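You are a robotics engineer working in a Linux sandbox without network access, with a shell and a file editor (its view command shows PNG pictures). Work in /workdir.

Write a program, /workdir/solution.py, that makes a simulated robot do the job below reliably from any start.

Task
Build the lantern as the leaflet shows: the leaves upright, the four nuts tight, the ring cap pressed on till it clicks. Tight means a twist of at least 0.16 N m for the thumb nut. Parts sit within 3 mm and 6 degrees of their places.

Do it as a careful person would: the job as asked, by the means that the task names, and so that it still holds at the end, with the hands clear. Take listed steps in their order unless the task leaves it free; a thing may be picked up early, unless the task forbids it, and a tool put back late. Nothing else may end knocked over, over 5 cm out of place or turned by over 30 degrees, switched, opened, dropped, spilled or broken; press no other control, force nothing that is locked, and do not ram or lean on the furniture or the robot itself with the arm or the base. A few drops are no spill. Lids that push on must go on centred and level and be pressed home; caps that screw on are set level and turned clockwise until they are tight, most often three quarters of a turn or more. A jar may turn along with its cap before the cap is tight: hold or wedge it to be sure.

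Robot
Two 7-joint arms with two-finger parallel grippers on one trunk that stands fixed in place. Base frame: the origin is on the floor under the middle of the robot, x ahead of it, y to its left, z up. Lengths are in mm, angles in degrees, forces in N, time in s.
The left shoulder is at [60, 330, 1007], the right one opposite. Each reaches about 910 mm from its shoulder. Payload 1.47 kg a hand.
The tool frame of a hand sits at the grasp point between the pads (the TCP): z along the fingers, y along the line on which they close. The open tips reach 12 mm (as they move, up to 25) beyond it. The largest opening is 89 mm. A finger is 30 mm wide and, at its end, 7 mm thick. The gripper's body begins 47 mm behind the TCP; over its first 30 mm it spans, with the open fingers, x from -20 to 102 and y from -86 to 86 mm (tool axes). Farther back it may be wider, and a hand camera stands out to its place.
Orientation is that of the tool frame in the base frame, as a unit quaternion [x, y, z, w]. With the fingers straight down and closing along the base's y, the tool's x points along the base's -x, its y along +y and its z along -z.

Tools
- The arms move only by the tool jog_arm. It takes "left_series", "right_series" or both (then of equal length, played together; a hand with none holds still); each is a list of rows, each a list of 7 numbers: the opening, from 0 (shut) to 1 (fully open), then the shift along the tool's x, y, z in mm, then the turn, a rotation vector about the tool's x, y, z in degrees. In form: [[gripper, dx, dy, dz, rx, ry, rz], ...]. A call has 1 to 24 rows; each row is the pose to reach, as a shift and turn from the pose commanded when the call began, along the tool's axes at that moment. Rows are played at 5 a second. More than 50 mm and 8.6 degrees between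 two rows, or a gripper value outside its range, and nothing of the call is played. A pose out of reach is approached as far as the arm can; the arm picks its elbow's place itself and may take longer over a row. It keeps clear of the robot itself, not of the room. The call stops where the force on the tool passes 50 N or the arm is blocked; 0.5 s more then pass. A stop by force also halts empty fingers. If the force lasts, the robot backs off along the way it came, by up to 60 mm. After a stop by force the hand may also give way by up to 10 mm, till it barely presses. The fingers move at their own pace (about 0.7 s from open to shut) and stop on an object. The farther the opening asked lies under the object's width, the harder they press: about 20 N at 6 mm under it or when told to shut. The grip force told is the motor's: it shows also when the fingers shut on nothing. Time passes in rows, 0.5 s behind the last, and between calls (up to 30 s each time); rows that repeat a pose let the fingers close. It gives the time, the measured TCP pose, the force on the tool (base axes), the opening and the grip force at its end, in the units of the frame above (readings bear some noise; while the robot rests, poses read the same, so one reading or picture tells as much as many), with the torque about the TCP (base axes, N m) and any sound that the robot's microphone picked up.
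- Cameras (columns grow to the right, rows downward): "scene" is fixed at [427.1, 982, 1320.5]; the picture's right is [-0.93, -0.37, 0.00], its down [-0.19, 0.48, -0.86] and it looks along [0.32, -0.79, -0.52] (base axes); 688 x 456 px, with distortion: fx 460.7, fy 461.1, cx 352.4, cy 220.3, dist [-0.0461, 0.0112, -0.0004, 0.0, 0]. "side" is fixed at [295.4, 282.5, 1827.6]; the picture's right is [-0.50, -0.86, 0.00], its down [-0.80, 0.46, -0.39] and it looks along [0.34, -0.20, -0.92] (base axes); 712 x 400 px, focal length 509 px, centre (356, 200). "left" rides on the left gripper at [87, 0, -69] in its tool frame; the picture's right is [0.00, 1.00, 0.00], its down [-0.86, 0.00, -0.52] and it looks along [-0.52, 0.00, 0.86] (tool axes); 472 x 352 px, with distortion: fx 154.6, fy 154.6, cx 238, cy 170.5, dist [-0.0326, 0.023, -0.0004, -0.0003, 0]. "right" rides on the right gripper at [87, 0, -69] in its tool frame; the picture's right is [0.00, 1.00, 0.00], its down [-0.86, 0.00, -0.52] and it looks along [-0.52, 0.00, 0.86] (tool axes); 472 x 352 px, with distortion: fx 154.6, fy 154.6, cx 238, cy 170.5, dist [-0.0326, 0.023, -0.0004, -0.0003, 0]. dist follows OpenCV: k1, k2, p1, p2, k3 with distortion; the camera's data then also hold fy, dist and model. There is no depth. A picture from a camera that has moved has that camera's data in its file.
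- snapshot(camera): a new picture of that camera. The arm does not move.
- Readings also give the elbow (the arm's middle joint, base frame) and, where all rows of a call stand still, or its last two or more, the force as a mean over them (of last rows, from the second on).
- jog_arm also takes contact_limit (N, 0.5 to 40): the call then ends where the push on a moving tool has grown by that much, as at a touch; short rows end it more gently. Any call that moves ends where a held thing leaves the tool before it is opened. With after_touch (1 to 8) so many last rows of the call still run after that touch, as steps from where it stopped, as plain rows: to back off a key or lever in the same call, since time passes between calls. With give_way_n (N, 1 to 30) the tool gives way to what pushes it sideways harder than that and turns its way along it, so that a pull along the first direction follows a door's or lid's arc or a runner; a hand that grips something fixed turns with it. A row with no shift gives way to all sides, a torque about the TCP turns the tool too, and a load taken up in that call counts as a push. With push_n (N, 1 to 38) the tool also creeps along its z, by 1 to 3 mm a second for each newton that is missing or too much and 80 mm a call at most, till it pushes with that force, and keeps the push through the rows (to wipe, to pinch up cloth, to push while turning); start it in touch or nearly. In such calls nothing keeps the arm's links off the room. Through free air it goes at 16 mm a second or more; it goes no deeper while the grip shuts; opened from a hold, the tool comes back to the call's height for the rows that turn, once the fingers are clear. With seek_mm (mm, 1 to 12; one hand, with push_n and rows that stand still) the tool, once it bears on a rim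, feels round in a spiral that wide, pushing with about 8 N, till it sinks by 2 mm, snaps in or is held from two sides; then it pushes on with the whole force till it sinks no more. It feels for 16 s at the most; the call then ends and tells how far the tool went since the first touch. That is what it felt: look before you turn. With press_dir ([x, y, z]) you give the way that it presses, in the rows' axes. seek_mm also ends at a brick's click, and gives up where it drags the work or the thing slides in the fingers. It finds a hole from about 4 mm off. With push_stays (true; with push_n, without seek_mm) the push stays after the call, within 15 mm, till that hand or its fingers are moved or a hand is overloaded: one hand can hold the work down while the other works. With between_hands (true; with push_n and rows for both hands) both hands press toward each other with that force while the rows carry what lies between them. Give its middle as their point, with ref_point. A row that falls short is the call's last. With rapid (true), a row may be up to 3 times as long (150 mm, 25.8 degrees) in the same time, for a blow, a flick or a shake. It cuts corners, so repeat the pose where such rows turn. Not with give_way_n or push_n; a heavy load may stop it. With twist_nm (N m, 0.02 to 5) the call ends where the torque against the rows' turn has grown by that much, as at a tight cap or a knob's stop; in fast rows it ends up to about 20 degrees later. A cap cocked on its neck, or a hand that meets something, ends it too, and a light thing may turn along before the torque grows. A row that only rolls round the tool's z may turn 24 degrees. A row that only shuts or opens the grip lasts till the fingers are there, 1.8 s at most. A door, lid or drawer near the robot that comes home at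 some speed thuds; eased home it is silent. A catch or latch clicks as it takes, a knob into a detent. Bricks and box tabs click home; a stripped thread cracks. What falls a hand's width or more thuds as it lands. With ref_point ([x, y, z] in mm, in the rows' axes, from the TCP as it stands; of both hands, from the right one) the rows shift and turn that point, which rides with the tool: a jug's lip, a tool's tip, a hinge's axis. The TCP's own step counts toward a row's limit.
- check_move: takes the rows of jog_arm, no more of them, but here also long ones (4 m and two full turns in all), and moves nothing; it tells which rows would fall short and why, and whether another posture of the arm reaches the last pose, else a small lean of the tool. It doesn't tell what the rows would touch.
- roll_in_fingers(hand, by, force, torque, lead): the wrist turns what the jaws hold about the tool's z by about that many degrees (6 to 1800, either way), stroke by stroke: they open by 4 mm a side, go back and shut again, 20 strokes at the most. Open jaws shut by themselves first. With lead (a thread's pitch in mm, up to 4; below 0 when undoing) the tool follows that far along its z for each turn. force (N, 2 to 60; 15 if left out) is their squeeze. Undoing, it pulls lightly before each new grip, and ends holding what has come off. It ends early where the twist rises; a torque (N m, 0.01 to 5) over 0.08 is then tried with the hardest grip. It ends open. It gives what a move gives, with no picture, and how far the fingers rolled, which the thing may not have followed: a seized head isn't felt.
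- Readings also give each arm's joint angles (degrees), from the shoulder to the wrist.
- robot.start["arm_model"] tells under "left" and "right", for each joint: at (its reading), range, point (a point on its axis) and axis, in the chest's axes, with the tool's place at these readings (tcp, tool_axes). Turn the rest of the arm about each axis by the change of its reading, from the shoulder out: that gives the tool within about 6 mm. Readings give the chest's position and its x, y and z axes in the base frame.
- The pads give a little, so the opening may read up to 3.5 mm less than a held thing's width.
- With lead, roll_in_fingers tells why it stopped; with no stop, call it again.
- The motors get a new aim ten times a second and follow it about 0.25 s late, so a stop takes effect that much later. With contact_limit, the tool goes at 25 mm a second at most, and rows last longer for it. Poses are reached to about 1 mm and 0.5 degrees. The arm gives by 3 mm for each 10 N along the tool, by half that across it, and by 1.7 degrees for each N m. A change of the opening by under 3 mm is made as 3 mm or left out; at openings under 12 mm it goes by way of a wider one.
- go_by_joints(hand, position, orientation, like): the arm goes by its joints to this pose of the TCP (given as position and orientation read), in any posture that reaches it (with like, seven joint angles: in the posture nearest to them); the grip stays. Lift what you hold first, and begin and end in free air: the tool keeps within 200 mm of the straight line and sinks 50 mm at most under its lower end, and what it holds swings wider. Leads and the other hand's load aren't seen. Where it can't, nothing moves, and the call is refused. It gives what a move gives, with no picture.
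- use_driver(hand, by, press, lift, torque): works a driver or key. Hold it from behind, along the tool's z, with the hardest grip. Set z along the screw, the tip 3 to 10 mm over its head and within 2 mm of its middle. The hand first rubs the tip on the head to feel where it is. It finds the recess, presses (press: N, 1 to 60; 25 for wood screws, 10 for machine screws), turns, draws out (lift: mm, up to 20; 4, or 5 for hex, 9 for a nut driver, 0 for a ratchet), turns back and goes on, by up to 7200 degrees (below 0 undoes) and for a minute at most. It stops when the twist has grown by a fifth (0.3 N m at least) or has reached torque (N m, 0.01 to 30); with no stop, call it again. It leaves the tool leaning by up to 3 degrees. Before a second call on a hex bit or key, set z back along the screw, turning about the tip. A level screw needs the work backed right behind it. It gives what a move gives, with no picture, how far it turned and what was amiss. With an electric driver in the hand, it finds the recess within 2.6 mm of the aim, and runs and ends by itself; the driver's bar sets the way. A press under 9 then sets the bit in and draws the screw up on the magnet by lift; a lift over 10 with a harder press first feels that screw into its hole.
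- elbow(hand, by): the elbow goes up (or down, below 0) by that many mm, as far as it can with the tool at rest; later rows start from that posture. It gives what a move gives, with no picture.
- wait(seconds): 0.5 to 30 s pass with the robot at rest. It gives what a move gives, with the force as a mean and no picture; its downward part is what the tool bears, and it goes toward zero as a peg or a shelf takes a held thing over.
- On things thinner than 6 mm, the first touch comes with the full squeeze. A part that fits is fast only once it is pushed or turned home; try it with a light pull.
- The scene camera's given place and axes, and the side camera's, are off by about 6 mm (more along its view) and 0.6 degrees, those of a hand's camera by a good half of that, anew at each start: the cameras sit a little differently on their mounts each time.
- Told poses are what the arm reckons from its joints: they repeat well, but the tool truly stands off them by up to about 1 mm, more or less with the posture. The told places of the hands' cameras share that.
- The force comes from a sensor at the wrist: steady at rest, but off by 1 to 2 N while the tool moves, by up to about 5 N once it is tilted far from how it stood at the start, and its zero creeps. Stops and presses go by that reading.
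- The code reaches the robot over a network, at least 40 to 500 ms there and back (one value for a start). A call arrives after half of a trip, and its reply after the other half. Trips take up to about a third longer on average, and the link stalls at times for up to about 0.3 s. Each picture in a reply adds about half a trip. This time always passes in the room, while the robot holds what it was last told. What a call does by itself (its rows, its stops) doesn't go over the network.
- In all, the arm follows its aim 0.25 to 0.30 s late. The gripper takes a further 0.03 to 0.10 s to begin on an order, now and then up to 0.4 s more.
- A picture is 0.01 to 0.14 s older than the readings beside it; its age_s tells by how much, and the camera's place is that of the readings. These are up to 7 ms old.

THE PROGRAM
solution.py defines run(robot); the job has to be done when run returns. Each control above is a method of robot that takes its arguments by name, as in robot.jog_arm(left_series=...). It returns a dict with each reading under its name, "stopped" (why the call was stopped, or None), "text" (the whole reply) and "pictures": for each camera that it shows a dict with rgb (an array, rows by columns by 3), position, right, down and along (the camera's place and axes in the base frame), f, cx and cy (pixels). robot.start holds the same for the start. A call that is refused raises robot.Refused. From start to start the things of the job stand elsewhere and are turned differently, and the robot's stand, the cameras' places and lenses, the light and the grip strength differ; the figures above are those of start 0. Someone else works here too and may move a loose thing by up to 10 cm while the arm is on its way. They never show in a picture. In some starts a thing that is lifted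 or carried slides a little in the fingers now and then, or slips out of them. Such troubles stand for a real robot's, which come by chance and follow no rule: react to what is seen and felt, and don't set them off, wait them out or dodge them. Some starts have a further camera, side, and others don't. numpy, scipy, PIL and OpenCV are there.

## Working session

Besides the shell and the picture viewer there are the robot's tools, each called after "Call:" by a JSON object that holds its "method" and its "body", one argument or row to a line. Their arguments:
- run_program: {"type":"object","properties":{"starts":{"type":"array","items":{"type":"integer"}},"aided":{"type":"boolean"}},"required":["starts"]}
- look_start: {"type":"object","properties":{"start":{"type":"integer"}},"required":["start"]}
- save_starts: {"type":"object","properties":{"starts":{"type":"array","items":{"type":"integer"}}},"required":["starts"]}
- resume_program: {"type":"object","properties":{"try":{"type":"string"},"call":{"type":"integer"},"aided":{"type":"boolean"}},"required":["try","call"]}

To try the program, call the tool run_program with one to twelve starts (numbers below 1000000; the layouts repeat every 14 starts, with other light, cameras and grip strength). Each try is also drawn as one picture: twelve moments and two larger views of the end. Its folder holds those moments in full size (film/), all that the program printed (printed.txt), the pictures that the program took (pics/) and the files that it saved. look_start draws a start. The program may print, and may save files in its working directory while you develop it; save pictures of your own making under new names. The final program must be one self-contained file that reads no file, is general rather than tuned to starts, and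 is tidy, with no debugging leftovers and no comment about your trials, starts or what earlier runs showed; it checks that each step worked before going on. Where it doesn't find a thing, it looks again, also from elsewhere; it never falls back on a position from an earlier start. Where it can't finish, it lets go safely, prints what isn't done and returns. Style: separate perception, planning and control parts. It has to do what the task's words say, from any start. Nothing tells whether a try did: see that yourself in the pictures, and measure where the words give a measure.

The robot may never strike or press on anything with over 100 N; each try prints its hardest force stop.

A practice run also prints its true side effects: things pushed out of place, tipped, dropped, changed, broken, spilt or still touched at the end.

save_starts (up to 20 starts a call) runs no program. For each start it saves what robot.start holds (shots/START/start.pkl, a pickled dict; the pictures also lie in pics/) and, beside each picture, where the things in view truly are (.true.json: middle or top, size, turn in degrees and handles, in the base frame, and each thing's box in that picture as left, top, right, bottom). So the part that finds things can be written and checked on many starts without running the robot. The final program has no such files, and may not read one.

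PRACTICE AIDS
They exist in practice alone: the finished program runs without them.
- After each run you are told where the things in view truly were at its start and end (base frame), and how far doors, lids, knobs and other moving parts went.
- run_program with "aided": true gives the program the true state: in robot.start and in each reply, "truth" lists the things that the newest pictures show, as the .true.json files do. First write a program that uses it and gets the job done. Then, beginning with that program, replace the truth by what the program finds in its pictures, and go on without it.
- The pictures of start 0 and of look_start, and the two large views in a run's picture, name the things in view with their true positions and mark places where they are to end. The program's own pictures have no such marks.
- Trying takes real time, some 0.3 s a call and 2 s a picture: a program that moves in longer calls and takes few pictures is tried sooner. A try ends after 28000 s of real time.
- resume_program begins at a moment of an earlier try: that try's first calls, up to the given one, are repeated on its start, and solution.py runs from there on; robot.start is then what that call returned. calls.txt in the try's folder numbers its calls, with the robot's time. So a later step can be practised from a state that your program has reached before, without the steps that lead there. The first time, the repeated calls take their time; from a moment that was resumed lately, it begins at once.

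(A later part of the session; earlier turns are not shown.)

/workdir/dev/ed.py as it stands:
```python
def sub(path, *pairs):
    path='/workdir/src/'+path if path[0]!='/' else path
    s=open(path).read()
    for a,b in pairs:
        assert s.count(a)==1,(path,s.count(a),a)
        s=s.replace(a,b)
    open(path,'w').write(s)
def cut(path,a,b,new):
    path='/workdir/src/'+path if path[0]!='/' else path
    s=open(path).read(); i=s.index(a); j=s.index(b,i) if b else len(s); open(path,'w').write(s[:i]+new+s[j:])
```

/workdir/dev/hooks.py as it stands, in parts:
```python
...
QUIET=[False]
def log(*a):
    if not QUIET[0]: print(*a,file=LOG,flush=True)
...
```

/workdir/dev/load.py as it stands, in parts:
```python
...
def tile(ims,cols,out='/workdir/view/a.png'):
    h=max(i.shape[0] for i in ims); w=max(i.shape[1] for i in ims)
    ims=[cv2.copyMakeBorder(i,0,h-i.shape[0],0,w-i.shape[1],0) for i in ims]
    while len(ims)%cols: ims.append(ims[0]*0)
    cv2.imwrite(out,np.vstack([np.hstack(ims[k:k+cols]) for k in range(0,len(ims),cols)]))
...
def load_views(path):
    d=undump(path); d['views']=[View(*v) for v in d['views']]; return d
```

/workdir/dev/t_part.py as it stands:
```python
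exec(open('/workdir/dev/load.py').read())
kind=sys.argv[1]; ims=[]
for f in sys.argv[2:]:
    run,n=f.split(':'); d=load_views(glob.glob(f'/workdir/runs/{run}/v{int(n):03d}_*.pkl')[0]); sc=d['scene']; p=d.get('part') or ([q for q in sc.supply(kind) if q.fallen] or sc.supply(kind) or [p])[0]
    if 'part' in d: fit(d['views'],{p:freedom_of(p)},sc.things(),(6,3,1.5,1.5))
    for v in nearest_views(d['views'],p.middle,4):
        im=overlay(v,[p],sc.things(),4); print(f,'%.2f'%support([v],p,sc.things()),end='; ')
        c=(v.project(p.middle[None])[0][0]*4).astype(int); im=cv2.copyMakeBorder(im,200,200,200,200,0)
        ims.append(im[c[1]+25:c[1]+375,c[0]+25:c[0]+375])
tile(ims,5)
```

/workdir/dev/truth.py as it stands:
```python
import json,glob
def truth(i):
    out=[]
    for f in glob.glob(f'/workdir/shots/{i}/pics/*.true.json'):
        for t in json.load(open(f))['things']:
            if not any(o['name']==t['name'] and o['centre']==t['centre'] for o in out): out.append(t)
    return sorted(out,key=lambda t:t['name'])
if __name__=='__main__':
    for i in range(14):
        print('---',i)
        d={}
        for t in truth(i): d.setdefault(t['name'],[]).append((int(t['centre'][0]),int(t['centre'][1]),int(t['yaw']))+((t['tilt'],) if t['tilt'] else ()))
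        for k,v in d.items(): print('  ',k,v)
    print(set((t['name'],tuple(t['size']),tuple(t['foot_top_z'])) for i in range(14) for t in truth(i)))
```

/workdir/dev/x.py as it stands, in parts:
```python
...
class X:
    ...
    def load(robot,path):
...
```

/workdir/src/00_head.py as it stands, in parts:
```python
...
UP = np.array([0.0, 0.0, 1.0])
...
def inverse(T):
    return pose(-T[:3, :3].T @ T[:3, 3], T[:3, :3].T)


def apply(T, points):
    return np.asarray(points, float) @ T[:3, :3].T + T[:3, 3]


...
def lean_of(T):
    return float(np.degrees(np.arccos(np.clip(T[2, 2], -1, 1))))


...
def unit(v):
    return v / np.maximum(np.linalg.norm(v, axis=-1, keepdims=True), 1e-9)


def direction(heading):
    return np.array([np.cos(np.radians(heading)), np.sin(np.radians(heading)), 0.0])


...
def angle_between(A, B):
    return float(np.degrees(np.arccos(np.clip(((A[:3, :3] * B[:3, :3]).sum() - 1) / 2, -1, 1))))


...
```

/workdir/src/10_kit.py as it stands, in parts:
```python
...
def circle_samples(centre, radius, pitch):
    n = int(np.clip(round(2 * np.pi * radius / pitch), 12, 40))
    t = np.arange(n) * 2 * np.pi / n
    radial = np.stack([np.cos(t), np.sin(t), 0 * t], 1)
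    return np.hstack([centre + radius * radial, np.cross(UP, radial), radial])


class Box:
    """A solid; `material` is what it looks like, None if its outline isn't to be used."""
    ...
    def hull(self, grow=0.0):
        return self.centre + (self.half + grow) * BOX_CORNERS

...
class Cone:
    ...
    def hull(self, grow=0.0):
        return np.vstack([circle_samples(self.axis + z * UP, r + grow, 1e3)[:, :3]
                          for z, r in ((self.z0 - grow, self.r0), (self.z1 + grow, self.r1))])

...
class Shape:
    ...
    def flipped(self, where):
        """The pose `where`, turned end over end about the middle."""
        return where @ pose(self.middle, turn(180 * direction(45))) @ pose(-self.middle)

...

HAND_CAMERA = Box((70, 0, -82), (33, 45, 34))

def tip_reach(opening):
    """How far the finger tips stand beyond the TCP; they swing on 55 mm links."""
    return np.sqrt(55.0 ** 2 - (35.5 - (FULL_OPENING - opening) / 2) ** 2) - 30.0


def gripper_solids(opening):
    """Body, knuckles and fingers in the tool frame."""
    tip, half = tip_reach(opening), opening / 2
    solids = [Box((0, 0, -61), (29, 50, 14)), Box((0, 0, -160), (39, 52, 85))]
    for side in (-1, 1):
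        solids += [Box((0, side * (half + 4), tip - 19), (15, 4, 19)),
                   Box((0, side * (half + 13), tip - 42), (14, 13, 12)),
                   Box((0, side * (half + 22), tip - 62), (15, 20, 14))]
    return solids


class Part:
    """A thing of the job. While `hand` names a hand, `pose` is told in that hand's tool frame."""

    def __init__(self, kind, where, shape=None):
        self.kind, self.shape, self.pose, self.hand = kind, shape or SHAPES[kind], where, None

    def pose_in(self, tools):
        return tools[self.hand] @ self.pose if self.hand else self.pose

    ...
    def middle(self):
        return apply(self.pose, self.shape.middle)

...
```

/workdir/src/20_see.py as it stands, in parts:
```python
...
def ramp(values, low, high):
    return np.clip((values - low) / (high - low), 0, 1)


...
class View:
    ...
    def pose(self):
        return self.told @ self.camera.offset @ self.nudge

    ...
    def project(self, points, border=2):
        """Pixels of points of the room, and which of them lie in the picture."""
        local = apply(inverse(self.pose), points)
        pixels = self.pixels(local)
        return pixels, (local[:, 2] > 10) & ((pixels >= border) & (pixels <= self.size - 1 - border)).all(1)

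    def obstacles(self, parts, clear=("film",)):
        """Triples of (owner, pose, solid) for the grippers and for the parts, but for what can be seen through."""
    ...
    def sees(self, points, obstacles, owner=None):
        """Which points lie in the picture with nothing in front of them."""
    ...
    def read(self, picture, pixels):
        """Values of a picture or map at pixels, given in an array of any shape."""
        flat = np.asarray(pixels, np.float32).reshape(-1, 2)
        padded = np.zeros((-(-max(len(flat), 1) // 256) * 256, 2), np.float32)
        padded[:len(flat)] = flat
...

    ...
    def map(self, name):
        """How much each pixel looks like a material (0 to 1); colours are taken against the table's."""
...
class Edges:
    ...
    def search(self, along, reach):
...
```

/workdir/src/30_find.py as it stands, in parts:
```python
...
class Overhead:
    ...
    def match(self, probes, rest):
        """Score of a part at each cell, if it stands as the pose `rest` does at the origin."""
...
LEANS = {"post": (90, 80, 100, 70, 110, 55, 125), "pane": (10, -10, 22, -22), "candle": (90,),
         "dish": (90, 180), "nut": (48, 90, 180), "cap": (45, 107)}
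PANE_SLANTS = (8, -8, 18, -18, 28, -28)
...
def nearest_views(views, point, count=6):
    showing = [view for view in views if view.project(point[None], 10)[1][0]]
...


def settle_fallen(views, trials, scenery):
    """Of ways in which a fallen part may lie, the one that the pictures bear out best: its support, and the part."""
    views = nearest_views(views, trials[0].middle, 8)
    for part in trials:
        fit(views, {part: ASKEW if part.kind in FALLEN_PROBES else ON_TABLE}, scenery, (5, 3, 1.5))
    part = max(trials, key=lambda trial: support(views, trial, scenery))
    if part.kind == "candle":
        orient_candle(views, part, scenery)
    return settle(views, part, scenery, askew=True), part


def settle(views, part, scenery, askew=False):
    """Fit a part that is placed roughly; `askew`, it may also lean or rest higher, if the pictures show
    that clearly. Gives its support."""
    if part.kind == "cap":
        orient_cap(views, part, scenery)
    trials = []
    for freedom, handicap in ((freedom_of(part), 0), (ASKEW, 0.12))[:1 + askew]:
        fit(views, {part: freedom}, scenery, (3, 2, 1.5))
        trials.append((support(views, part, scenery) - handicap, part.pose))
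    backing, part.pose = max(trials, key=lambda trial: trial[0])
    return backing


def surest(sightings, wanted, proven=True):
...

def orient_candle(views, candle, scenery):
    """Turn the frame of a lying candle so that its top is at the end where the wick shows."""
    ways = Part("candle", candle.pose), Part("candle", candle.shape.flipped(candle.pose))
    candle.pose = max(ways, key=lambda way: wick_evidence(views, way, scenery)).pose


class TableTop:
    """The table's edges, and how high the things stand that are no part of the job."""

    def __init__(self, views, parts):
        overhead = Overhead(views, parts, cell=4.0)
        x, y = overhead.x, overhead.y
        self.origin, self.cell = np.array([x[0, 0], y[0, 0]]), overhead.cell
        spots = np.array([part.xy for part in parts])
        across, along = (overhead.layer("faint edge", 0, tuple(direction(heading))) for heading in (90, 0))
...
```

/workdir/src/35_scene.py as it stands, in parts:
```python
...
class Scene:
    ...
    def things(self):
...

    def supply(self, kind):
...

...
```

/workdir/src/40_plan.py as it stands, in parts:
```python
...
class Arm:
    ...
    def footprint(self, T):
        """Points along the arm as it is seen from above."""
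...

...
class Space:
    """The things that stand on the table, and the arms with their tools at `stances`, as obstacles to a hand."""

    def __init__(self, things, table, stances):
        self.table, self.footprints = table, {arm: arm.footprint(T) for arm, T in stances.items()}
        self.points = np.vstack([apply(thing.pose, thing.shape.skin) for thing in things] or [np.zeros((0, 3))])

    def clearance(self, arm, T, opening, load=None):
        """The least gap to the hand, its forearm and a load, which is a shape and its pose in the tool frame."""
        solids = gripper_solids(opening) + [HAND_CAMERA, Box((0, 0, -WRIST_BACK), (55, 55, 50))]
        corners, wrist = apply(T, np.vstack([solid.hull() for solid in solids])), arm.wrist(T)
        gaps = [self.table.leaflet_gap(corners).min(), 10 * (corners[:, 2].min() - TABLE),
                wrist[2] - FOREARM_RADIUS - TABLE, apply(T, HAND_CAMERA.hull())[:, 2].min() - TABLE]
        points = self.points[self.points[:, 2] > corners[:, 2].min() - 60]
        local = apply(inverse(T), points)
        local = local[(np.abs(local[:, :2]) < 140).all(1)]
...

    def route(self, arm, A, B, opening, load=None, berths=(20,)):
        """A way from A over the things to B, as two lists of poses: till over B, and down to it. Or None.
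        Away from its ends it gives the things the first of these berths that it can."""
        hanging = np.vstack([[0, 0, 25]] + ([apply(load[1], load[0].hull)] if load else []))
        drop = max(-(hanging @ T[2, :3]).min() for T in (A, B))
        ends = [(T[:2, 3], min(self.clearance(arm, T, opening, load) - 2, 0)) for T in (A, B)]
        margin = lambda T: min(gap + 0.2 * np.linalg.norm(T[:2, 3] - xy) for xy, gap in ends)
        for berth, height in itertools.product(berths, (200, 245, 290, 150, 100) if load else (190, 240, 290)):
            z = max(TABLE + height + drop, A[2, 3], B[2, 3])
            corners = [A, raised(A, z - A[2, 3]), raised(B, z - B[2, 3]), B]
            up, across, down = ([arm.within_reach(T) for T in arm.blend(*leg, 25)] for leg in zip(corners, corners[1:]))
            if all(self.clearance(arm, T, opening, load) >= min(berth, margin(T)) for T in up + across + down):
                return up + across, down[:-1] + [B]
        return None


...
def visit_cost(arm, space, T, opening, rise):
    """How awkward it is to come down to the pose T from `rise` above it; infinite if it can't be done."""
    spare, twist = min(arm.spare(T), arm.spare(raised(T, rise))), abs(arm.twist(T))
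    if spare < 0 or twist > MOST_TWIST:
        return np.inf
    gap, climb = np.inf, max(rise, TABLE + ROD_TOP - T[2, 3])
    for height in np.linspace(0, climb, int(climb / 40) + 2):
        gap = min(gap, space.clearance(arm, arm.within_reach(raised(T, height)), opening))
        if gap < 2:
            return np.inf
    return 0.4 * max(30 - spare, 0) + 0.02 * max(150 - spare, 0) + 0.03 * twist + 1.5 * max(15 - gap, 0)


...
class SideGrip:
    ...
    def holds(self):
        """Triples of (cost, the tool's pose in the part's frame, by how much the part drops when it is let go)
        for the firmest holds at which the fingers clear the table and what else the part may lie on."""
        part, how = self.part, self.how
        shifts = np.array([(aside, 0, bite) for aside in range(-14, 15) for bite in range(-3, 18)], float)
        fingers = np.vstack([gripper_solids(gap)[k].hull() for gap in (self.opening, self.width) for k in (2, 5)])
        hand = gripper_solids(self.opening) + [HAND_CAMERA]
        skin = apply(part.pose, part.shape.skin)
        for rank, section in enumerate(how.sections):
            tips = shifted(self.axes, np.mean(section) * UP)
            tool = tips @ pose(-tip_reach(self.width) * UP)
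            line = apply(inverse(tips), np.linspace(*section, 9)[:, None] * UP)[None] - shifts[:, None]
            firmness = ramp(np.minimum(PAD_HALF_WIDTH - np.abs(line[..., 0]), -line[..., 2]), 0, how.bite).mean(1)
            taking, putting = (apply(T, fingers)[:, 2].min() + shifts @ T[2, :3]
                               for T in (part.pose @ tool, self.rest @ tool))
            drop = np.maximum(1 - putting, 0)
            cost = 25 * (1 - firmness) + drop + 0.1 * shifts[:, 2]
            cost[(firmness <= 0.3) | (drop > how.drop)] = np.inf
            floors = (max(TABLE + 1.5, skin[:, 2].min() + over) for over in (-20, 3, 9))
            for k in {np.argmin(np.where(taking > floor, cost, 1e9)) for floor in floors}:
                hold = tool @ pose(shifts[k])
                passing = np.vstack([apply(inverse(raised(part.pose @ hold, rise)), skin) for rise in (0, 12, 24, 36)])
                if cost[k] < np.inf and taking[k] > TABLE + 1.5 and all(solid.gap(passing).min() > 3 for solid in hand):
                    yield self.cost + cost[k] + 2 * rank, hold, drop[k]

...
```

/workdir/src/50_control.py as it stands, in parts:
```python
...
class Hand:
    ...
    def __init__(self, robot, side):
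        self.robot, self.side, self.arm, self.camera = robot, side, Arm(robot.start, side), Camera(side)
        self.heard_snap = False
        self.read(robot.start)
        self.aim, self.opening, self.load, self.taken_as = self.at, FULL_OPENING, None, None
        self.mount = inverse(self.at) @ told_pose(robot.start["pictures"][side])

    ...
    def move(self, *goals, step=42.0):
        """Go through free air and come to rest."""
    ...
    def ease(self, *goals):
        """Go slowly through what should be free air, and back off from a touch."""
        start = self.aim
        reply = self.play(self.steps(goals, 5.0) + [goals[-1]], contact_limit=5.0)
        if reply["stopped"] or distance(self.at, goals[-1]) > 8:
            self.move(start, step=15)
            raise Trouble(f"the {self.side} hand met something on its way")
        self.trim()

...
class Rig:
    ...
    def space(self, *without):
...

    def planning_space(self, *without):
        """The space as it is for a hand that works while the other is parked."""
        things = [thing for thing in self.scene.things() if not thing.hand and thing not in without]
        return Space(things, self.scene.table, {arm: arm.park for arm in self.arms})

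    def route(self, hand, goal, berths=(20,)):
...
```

View /workdir/view/a.png

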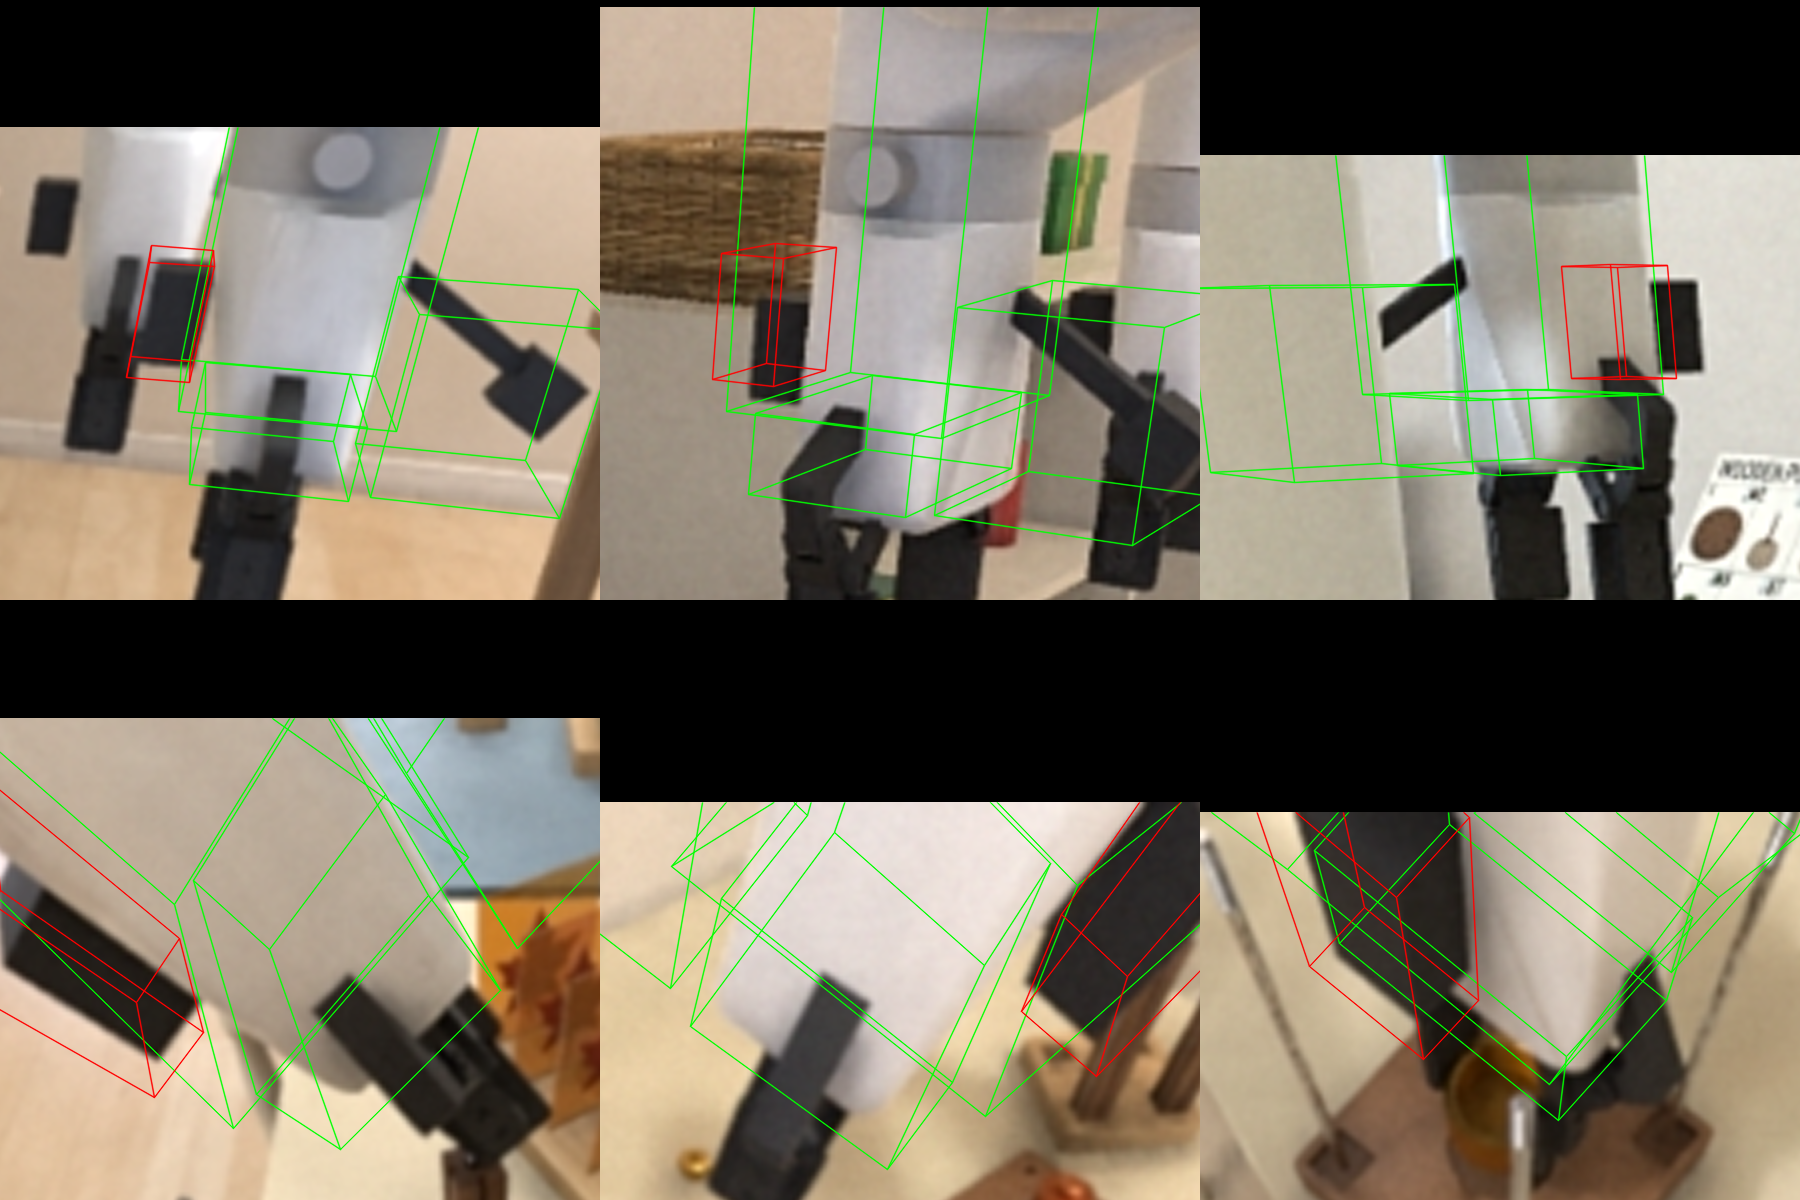

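```bash
cd /workdir && grep -n "dish" runs/027_start105/log.txt | cut -c1-150 | head -90
```

```text
15:  sighting dish [736.11 648.72 750.     0.  ] score 0.78 sup 0.67
44:  confirm dish [735.73 648.65 740.    -0.     0.     0.  ] moved [-0.13 -0.52 -0.  ] sup 0.72
53:== c02 fit_one ('dish',) t 145.8
54:PICK dish [735.86 648.68] left cost 12 head 30 -> -15 tilt 12 to [675. 120. 740.]
56:  v004 pre_dish
57:  confirm dish [735.49 649.46 740.    -0.     0.     0.  ] moved [-0.37  0.77 -0.  ] sup 0.76
59:  weight dish 0.80
61:TROUBLE Trouble('the dish has left the fingers')
62:== c03 fit_one ('dish',) t 175.3
80:  sighting dish [736.13 646.28 750.     0.  ] score 0.80 sup 0.64
81:  sighting dish [736.06 646.39 750.   180.  ] score 0.79 sup 0.65
82:  sighting dish [735.93 645.24 751.55   3.54] score 0.62 sup 0.51
83:  sighting dish [735.96 642.95 754.37 175.31] score 0.62 sup 0.42
84:  sighting dish [732.7  647.3  756.76 170.18] score 0.25 sup 0.30
85:  sighting dish [737.87 661.4  750.   180.  ] score 0.20 sup 0.17
86:  sighting dish [551.14 -55.48 764.96   0.01] score 0.08 sup 0.08
87:EXAMINE dish [736.27 646.48 750.  ] lean 0
88:  sighting dish [736.1  646.39 750.   180.  ] score 0.86 sup 0.71
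89:  sighting dish [736.11 646.37 750.     0.  ] score 0.86 sup 0.71
90:  sighting dish [733.79 641.41 757.74 172.1 ] score 0.58 sup 0.16
91:  sighting dish [729.53 635.74 768.     0.  ] score 0.57 sup 0.12
92:  sighting dish [740.42 656.62 784.8   90.  ] score 0.27 sup 0.10
93:  sighting dish [740.08 630.6  766.8   90.  ] score 0.21 sup 0.11
94:  sighting dish [551.02 -55.55 764.85   0.01] score 0.07 sup 0.07
96:PICK dish [736.1  646.39] left cost 30 head 0 -> 60 tilt 128 to [575.   188.66 766.8 ]
97:  v006 pre_dish
98:  confirm dish [ 735.87  646.84  760.      0.01 -180.      0.  ] moved [-0.23  0.45  0.  ] sup 1.00
100:  weight dish 1.30
120:  sighting dish [571.55 180.42 766.8   90.  ] score 0.59 sup 0.80
121:  sighting dish [571.46 180.41 766.8   90.  ] score 0.22 sup 0.80
122:  sighting dish [570.63 178.63 750.     0.  ] score 0.60 sup 0.21
123:  sighting dish [551.03 -54.99 765.61   0.01] score 0.06 sup 0.06
124:EXAMINE dish [571.45 180.84 766.8 ] lean 90
127:  sighting dish [571.81 180.53 766.8   90.  ] score 0.57 sup 0.86
128:  sighting dish [569.77 179.65 750.     0.  ] score 0.58 sup 0.16
129:  sighting dish [567.77 199.43 766.8   90.  ] score 0.24 sup 0.15
130:  sighting dish [550.95 -55.13 765.72   0.01] score 0.07 sup 0.07
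132:PICK dish [576.74 189.22] left cost 21 head -120 -> 30 tilt 60 to [553.5  614.13 744.72]
133:  v008 pre_dish
134:  confirm dish [576.72 188.84 766.8   90.72  52.39 -90.72] moved [-0.02 -0.38 -0.  ] sup 0.81
136:  weight dish 1.00
157:  sighting dish [555.87 613.57 750.   180.  ] score 0.72 sup 0.98
158:  sighting dish [555.89 613.57 750.     0.  ] score 0.70 sup 0.98
159:  sighting dish [556.34 613.03 750.31   5.56] score 0.48 sup 0.85
160:  sighting dish [556.19 613.23 749.85 177.58] score 0.36 sup 0.87
161:  sighting dish [555.86 613.56 750.   180.  ] score 0.21 sup 0.98
162:  sighting dish [556.36 613.52 751.78 171.36] score 0.48 sup 0.68
163:  sighting dish [551.38 -55.11 763.37   0.01] score 0.05 sup 0.05
164:EXAMINE dish [556.06 613.67 750.  ] lean 180
165:  sighting dish [555.84 614.23 748.52 179.32] score 0.83 sup 0.72
166:  sighting dish [555.84 614.23 748.51   0.74] score 0.82 sup 0.73
167:  sighting dish [555.88 613.29 768.   180.  ] score 0.53 sup 0.29
168:  sighting dish [556.12 613.16 768.     0.  ] score 0.52 sup 0.28
169:  sighting dish [549.52 630.28 766.8   90.  ] score 0.21 sup 0.14
170:  sighting dish [551.34 -55.15 763.17   0.01] score 0.05 sup 0.05
172:PICK dish [555.96 614.24] left cost 27 head 30 -> 60 tilt 127 to [575.   188.66 766.8 ]
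173:  v010 pre_dish
174:  confirm dish [ 555.93  614.5   758.52   -0.04 -179.32    0.04] moved [-0.02  0.26  0.  ] sup 0.98
176:  weight dish 1.00
196:  sighting dish [570.97 181.55 766.8   90.  ] score 0.55 sup 0.82
197:  sighting dish [571.01 181.46 766.8   90.  ] score 0.29 sup 0.82
198:  sighting dish [568.41 177.86 757.61   4.22] score 0.55 sup 0.26
199:  sighting dish [551.16 -55.37 764.76   0.02] score 0.09 sup 0.09
200:EXAMINE dish [570.79 181.56 766.8 ] lean 90
202:  sighting dish [571.35 181.39 766.8   90.  ] score 0.54 sup 0.81
203:  sighting dish [564.97 173.47 750.     0.  ] score 0.54 sup 0.20
204:  sighting dish [575.97 189.14 766.8   90.  ] score 0.30 sup 0.23
205:  sighting dish [551.1  -55.49 764.45   0.02] score 0.09 sup 0.09
207:PICK dish [576.   190.24] left cost 21 head -118 -> 30 tilt 60 to [553.5  614.13 744.72]
208:  v012 pre_dish
209:  confirm dish [576.   188.97 766.8   90.31  52.78 -90.31] moved [-0.   -1.27 -0.  ] sup 0.87
211:  weight dish 1.00
231:  sighting dish [556.44 612.35 749.14 174.5 ] score 0.71 sup 0.66
232:  sighting dish [556.55 612.6  750.     0.  ] score 0.71 sup 0.64
233:  sighting dish [557.71 610.39 753.5  168.84] score 0.52 sup 0.55
234:  sighting dish [557.08 612.2  755.04  11.96] score 0.52 sup 0.51
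235:  sighting dish [551.02 -54.96 765.47   0.02] score 0.07 sup 0.07
236:EXAMINE dish [556.13 612.64 749.14] lean 175
237:  sighting dish [553.79 613.7  750.     0.  ] score 0.84 sup 0.73
238:  sighting dish [553.82 613.75 750.   180.  ] score 0.83 sup 0.72
239:  sighting dish [553.7  613.07 768.   180.  ] score 0.54 sup 0.34
240:  sighting dish [558.59 610.86 761.23   9.62] score 0.55 sup 0.16
241:  sighting dish [551.02 -55.07 765.55   0.01] score 0.07 sup 0.07
243:PICK dish [553.79 613.7 ] left cost 15 head 30 -> 1 tilt 0 to [550.89 -55.24 757.  ]
244:  v014 pre_dish
245:  confirm dish [553.72 614.55 740.     0.    -0.    -0.  ] moved [-0.08  0.85  0.  ] sup 0.74
247:  weight dish 1.20
249:  v015 gauge_dish
251:  v016 gauge_dish
259:  v017 done_dish
```

```bash
cd /workdir && cat > dev/t_dish.py <<'E'
exec(open('/workdir/dev/load.py').read())
ims=[]
for n in map(int,sys.argv[2:]):
    d=load_views(glob.glob(f'/workdir/runs/{sys.argv[1]}/v{n:03d}_*.pkl')[0]); sc=d['scene']; p=sc.supply('dish')[0]; print(n,p.middle,lean_of(p.pose))
    vs=nearest_views(d['views'],p.middle,4)
    for v in (vs+vs[-1:]*4)[:4]:
        r=int(42*v.focal[0]/np.linalg.norm(v.pose[:3,3]-p.middle)); c=v.project(p.middle[None])[0][0].astype(int)+100
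        im=cv2.copyMakeBorder(np.clip(v.image*1.3,0,255).astype(np.uint8)[:,:,::-1],100,100,100,100,0)[c[1]-r:c[1]+r,c[0]-r:c[0]+r]
        ims.append(cv2.resize(im,(220,220),interpolation=cv2.INTER_CUBIC))
tile(ims,8)
E
ls runs/027_start105 | grep "^v0[01]" | tr '\n' ' '; python3 dev/t_dish.py 027_start105 3 5 7 9 11 13
```

```text
v001_stock.pkl v002_pre_base.pkl v003_stock.pkl v004_pre_dish.pkl v005_stock.pkl v006_pre_dish.pkl v007_stock.pkl v008_pre_dish.pkl v009_stock.pkl v010_pre_dish.pkl v011_stock.pkl v012_pre_dish.pkl v013_stock.pkl v014_pre_dish.pkl v015_gauge_dish.pkl v016_gauge_dish.pkl v017_done_dish.pkl v018_pre_candle.pkl v019_pre_candle.pkl 3 [735.86 648.68 750.  ] 0.0
5 [736.1  646.39 750.  ] 180.0
7 [571.81 180.53 766.8 ] 90.00000000152026
9 [555.84 614.23 748.52] 179.3188502034947
11 [571.35 181.39 766.8 ] 89.99999999186184
13 [553.79 613.7  750.  ] 0.0
```

View /workdir/view/a.png

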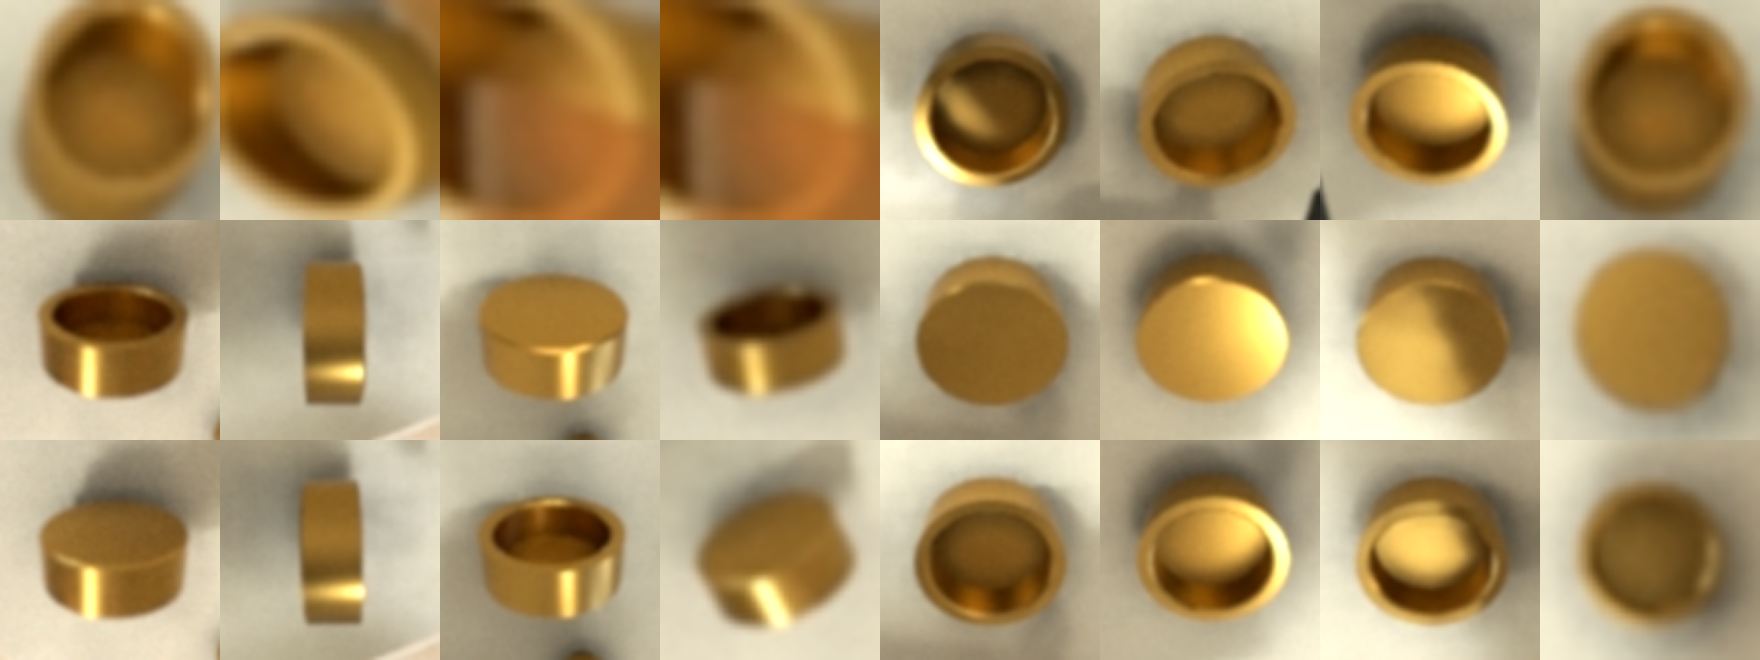

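```bash
cd /workdir && python3 - <<'E'
exec(open('dev/ed.py').read())
cut('10_kit.py','def gripper_solids(','class Part:','''def finger_solids(opening):
    return [Box((0, side * (opening / 2 + 4), tip_reach(opening) - 19), (15, 4, 19)) for side in (-1, 1)]


def gripper_solids(opening):
    """Body, fingers and knuckles in the tool frame."""
    tip, half, solids = tip_reach(opening), opening / 2, HAND_BODY + finger_solids(opening)
    for side in (-1, 1):
        solids += [Box((0, side * (half + 13), tip - 42), (14, 13, 12)),
                   Box((0, side * (half + 22), tip - 62), (15, 20, 14))]
    return solids


''')
sub('10_kit.py',('HAND_CAMERA = Box(','HAND_BODY = [Box((0, 0, -61), (29, 50, 14)), Box((0, 0, -160), (39, 52, 85)), Box((-48, 0, -101), (12, 22, 22))]\nHAND_CAMERA = Box('))
sub('40_plan.py',
('''[gripper_solids(gap)[k].hull() for gap in (self.opening, self.width) for k in (2, 5)]''','''[finger.hull() for gap in (self.opening, self.width) for finger in finger_solids(gap)]'''),
('''as obstacles to a hand."""

    def __init__(self, things, table, stances):
        self.table, self.footprints = table, {arm: arm.footprint(T) for arm, T in stances.items()}
''','''as obstacles to a hand.
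    `bumps` are poses of the tool at which a hand has met something unforeseen."""

    def __init__(self, things, table, stances, bumps=()):
        self.table, self.bumps = table, bumps
        self.footprints = {arm: arm.footprint(T) for arm, T in stances.items()}
'''),
('''    def route(self, arm, A, B,''','''    def bumps_like(self, T):
        """How many of the bumps came about on a way down to a pose much like T."""
        return sum(ramp(angle_between(T, bump), 60, 10) for bump in self.bumps
                   if np.linalg.norm(T[:2, 3] - bump[:2, 3]) < 25 and T[2, 3] < bump[2, 3] + 5)

    def route(self, arm, A, B,'''),
('''    return 0.4 * max(30 - spare, 0) + 0.02 * max(150 - spare, 0) + 0.03 * twist + 1.5 * max(15 - gap, 0)
''','''    stretch = 0.4 * max(30 - spare, 0) + 0.02 * max(150 - spare, 0)
    return stretch + 0.03 * twist + 1.5 * max(15 - gap, 0) + 40 * space.bumps_like(T)
'''))
sub('50_control.py',
('''        self.heard_snap = False
''','''        self.heard_snap, self.bumps = False, []
'''),
('''            self.move(start, step=15)
''','''            self.bumps.append(self.at)
            self.move(start, step=15)
'''),
('''        return Space(things, self.scene.table, {arm: arm.park for arm in self.arms})
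''','''        bumps = [bump for hand in self.hands for bump in hand.bumps]
        return Space(things, self.scene.table, {arm: arm.park for arm in self.arms}, bumps)
'''))
cut('30_find.py','def orient_candle(','class TableTop','''def hollow_evidence(views, dish, scenery):
    """Above 0 if the dish's top shows the dark wall within its rim, below 0 if it is seen to be flat."""
    rim, within, total = *(apply(dish.pose, circle_samples(20 * UP, r, 6)[:24, :3]) for r in (24.5, 24.5)), 0
    return total


def orient_ends(views, part, scenery):
    """Turn the frame of a dish or candle, whose outline is the same either way, so that its top is at the right end."""
    evidence = hollow_evidence if part.kind == "dish" else wick_evidence
    ways = Part(part.kind, part.pose), Part(part.kind, part.shape.flipped(part.pose))
    part.pose = max(ways, key=lambda way: evidence(views, way, scenery)).pose


''')
cut('30_find.py','def hollow_evidence(','def orient_ends','''def hollow_evidence(views, dish, scenery):
    """Above 0 if the dish's top shows a dark wall within its rim, below 0 if it is seen to be flat."""
    outward, total = np.array([direction(heading) for heading in range(0, 360, 15)]), 0
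    rim, within = (apply(dish.pose, radius * outward + 20 * UP) for radius in (24, 18.5))
    for view in views:
        sight = apply(inverse(dish.pose), view.pose[:3, 3]) - 20 * UP
        seen = view.sees(rim, view.obstacles(scenery)) & (outward @ sight < 0) & (unit(sight)[2] > 0.25)
        outer, inner = (view.read(view.map("light"), view.project(points)[0])[seen] for points in (rim, within))
        if seen.any() and np.linalg.norm(sight) < 300: log('    hollow %.0f %.2f %.2f' % (np.linalg.norm(sight), unit(sight)[2], np.clip(outer - inner, 0, 0.4).mean()))  # dev
        total += (np.clip(outer - inner, 0, 0.4) - 0.12).sum() / np.linalg.norm(sight) ** 3
    log('  hollow', total * 1e6)  # dev
    return total


''')
sub('30_find.py',('''        orient_candle(views, part, scenery)
''','''        orient_ends(views, part, scenery)
'''),
('''    backing, part.pose = max(trials, key=lambda trial: trial[0])
''','''    backing, part.pose = max(trials, key=lambda trial: trial[0])
    if part.kind == "dish" and askew:
        orient_ends(views, part, scenery)
'''),
('"dish": (90, 180),','"dish": (90,),'))
E
grep -n "orient_candle\|gripper_solids" dev/*.py | cut -c1-100; cat > dev/t_hollow.py <<'E'
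exec(open('/workdir/dev/load.py').read())
for n in (3,5,7,9,11,13):
    d=load_views(glob.glob(f'/workdir/runs/027_start105/v{n:03d}_*.pkl')[0]); sc=d['scene']; p=sc.supply('dish')[0]; sc.loose.remove(p); print('#',n,p.middle,lean_of(p.pose))
    orient_ends(d['views'],p,sc.things()); print('->',lean_of(p.pose), p.pose[:3,2])
QUIET[0]=True
for f in sorted(glob.glob('/workdir/runs/02[17]_start*/v001_stock.pkl')+glob.glob('/workdir/runs/019_start*/v001_stock.pkl')):
    d=load_views(f); sc=d['scene']; p=sc.supply('dish')[0]; sc.loose.remove(p)
    print(f[14:26],'%.2f'%(1e6*hollow_evidence(d['views'],p,sc.things())),end=' ')
E
python3 dev/t_hollow.py
```

```text
dev/t_hand.py:5:    for n,s in enumerate(gripper_solids(v.openings[side])[:2]+[HAND_CAMERA]+list(ext
# 3 [735.86 648.68 750.  ] 0.0
  hollow 0.11913089917123895
  hollow 0.0
-> 0.0 [0. 0. 1.]
# 5 [736.1  646.39 750.  ] 180.0
  hollow 0.0
    hollow 139 0.90 0.28
    hollow 163 0.76 0.40
    hollow 159 0.78 0.39
  hollow 2.4705528802249117
-> 0.0 [0. 0. 1.]
# 7 [571.81 180.53 766.8 ] 90.00000000152026
    hollow 157 0.51 0.02
  hollow -0.32274865935672853
    hollow 155 0.44 0.24
  hollow 0.4834500702187385
-> 89.99999999847975 [0.49 0.87 0.  ]
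# 9 [555.84 614.23 748.52] 179.3188502034947
  hollow 0.0
    hollow 155 0.82 0.01
    hollow 155 0.81 0.02
    hollow 155 0.81 0.02
  hollow -1.0179490433153415
-> 179.3188502034947 [-0.01 -0.   -1.  ]
# 11 [571.35 181.39 766.8 ] 89.99999999186184
    hollow 157 0.51 0.36
  hollow 0.858357886572633
    hollow 155 0.45 0.03
  hollow -0.29065650493258927
-> 89.99999999186184 [-0.46 -0.89  0.  ]
# 13 [553.79 613.7  750.  ] 0.0
    hollow 155 0.80 0.36
    hollow 151 0.82 0.36
    hollow 153 0.81 0.40
  hollow 2.703169969816852
  hollow 0.0
-> 0.0 [-0. -0.  1.]
019_start70/ 0.20 019_start71/ 0.19 019_start72/ 0.66 019_start73/ 0.31 019_start74/ 0.31 019_start75/ 0.19 019_start76/ 0.39 019_start77/ 0.14 019_start79/ 0.35 019_start81/ 0.35 021_start14/ 0.18 021_start25/ 0.34 021_start60/ 0.33 027_start100 0.28 027_start101 0.29 027_start102 0.32 027_start103 0.19 027_start104 0.40 027_start105 0.16 
```

```bash
cd /workdir && python3 - <<'E'
import glob,re,collections
d=collections.defaultdict(list)
for f in sorted(glob.glob('runs/0[12][0-9]_start*/log.txt')):
    if int(f[5:8])<16: continue
    L=open(f).read().split('\n')
    for i,l in enumerate(L):
        m=re.match(r'  v(\d+) pre_(\w+)',l)
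        if m:
            s=re.search(r'sup ([\d.]+)',L[i+1])
            if s: d[m[2]].append((float(s[1]),f[5:].split('/')[0]+':'+str(int(m[1]))))
for k,v in d.items():
    v.sort(); print(k,len(v),'median',v[len(v)//2][0],[x for x in v if x[0]>0.08][:9])
E
python3 dev/t_part.py pane 027_start102:45 027_start102:47 027_start101:44 027_start101:45 027_start101:49; grep -n "pre_nut" -A1 runs/027_start101/log.txt | cut -c1-130 | tail -22
```

```text
dish 65 median 0.82 [(0.65, '016_start30:10'), (0.67, '016_start21:5'), (0.69, '017_start52:7'), (0.69, '018_start21:5'), (0.7, '016_start30:2'), (0.7, '016_start36:7'), (0.72, '018_start21:4'), (0.72, '018_start30:2'), (0.73, '016_start13:2')]
nut 221 median 0.76 [(0.09, '017_start42:11'), (0.18, '018_start30:61'), (0.3, '018_start30:55'), (0.35, '018_start30:57'), (0.35, '018_start30:63'), (0.38, '018_start30:59'), (0.41, '027_start101:49'), (0.46, '027_start105:55'), (0.47, '016_start17:49')]
base 32 median 0.88 [(0.64, '018_start36:10'), (0.66, '016_start36:10'), (0.77, '016_start10:4'), (0.77, '016_start17:6'), (0.78, '016_start23:3'), (0.78, '027_start101:6'), (0.79, '027_start105:2'), (0.8, '018_start30:7'), (0.81, '016_start12:3')]
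candle 61 median 0.8 [(0.11, '019_start75:5'), (0.16, '027_start102:11'), (0.54, '021_start14:4'), (0.55, '019_start70:5'), (0.55, '027_start105:19'), (0.57, '017_start42:5'), (0.61, '016_start14:4'), (0.61, '018_start21:10'), (0.63, '021_start14:6')]
post 141 median 0.84 [(0.46, '027_start102:22'), (0.57, '019_start77:2'), (0.58, '016_start23:19'), (0.64, '018_start61:21'), (0.64, '027_start102:24'), (0.65, '021_start14:31'), (0.65, '027_start103:18'), (0.66, '016_start23:13'), (0.67, '019_start76:2')]
pane 118 median 0.75 [(0.15, '027_start102:45'), (0.31, '019_start77:3'), (0.41, '018_start21:35'), (0.44, '016_start36:45'), (0.44, '027_start105:42'), (0.44, '027_start105:45'), (0.46, '016_start23:31'), (0.46, '019_start79:3'), (0.49, '021_start14:47')]
roof 25 median 0.84 [(0.7, '021_start25:49'), (0.73, '018_start29:42'), (0.8, '027_start105:48'), (0.81, '016_start23:37'), (0.82, '016_start12:38'), (0.83, '016_start17:40'), (0.83, '016_start32:41'), (0.83, '021_start14:51'), (0.83, '027_start102:50')]
cap 38 median 0.69 [(0.31, '025_start75:2'), (0.54, '026_start75:2'), (0.64, '016_start12:51'), (0.64, '016_start13:54'), (0.64, '016_start36:69'), (0.64, '018_start36:58'), (0.65, '019_start75:6'), (0.65, '021_start60:67'), (0.66, '016_start32:53')]
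027_start102:45 0.72; 027_start102:47 0.74; 027_start101:44 0.00; 027_start101:44 0.03; 027_start101:44 0.03; 027_start101:44 0.09; 027_start101:45 0.71; 027_start101:49 0.41; 37-  confirm nut [582.69  18.4  740.     0.    -0.    -0.  ] moved [0.8  1.08 0.  ] sup 0.79
--
44:  v004 pre_nut
45-  confirm nut [576.54 -45.82 740.    -0.    -0.    -0.  ] moved [ 0.5  -0.72 -0.  ] sup 0.77
--
312:  v043 pre_nut
313-  confirm nut [524.51 225.99 740.    -0.     0.    90.  ] moved [0. 0. 0.] sup 0.00
--
355:  v045 pre_nut
356-  confirm nut [ 706.75 -105.26  740.     -0.     -0.    -15.  ] moved [ 0.27 -0.11 -0.  ] sup 0.71
--
377:  v047 pre_nut
378-  confirm nut [644.78 -90.54 740.    -0.    -0.    -0.  ] moved [ 0.59 -0.06 -0.  ] sup 0.70
--
399:  v049 pre_nut
400-  confirm nut [ 534.82 -112.82  740.     -0.     -0.     -0.  ] moved [ 0.2  -0.16 -0.  ] sup 0.41
--
422:  v051 pre_nut
423-  confirm nut [591.86 166.26 740.    -0.     0.     0.  ] moved [-0.26  0.29  0.  ] sup 0.78
--
475:  v057 pre_nut
476-  confirm nut [592.   166.03 740.    -0.    -0.    -0.  ] moved [-0.06  0.24 -0.  ] sup 0.85
```

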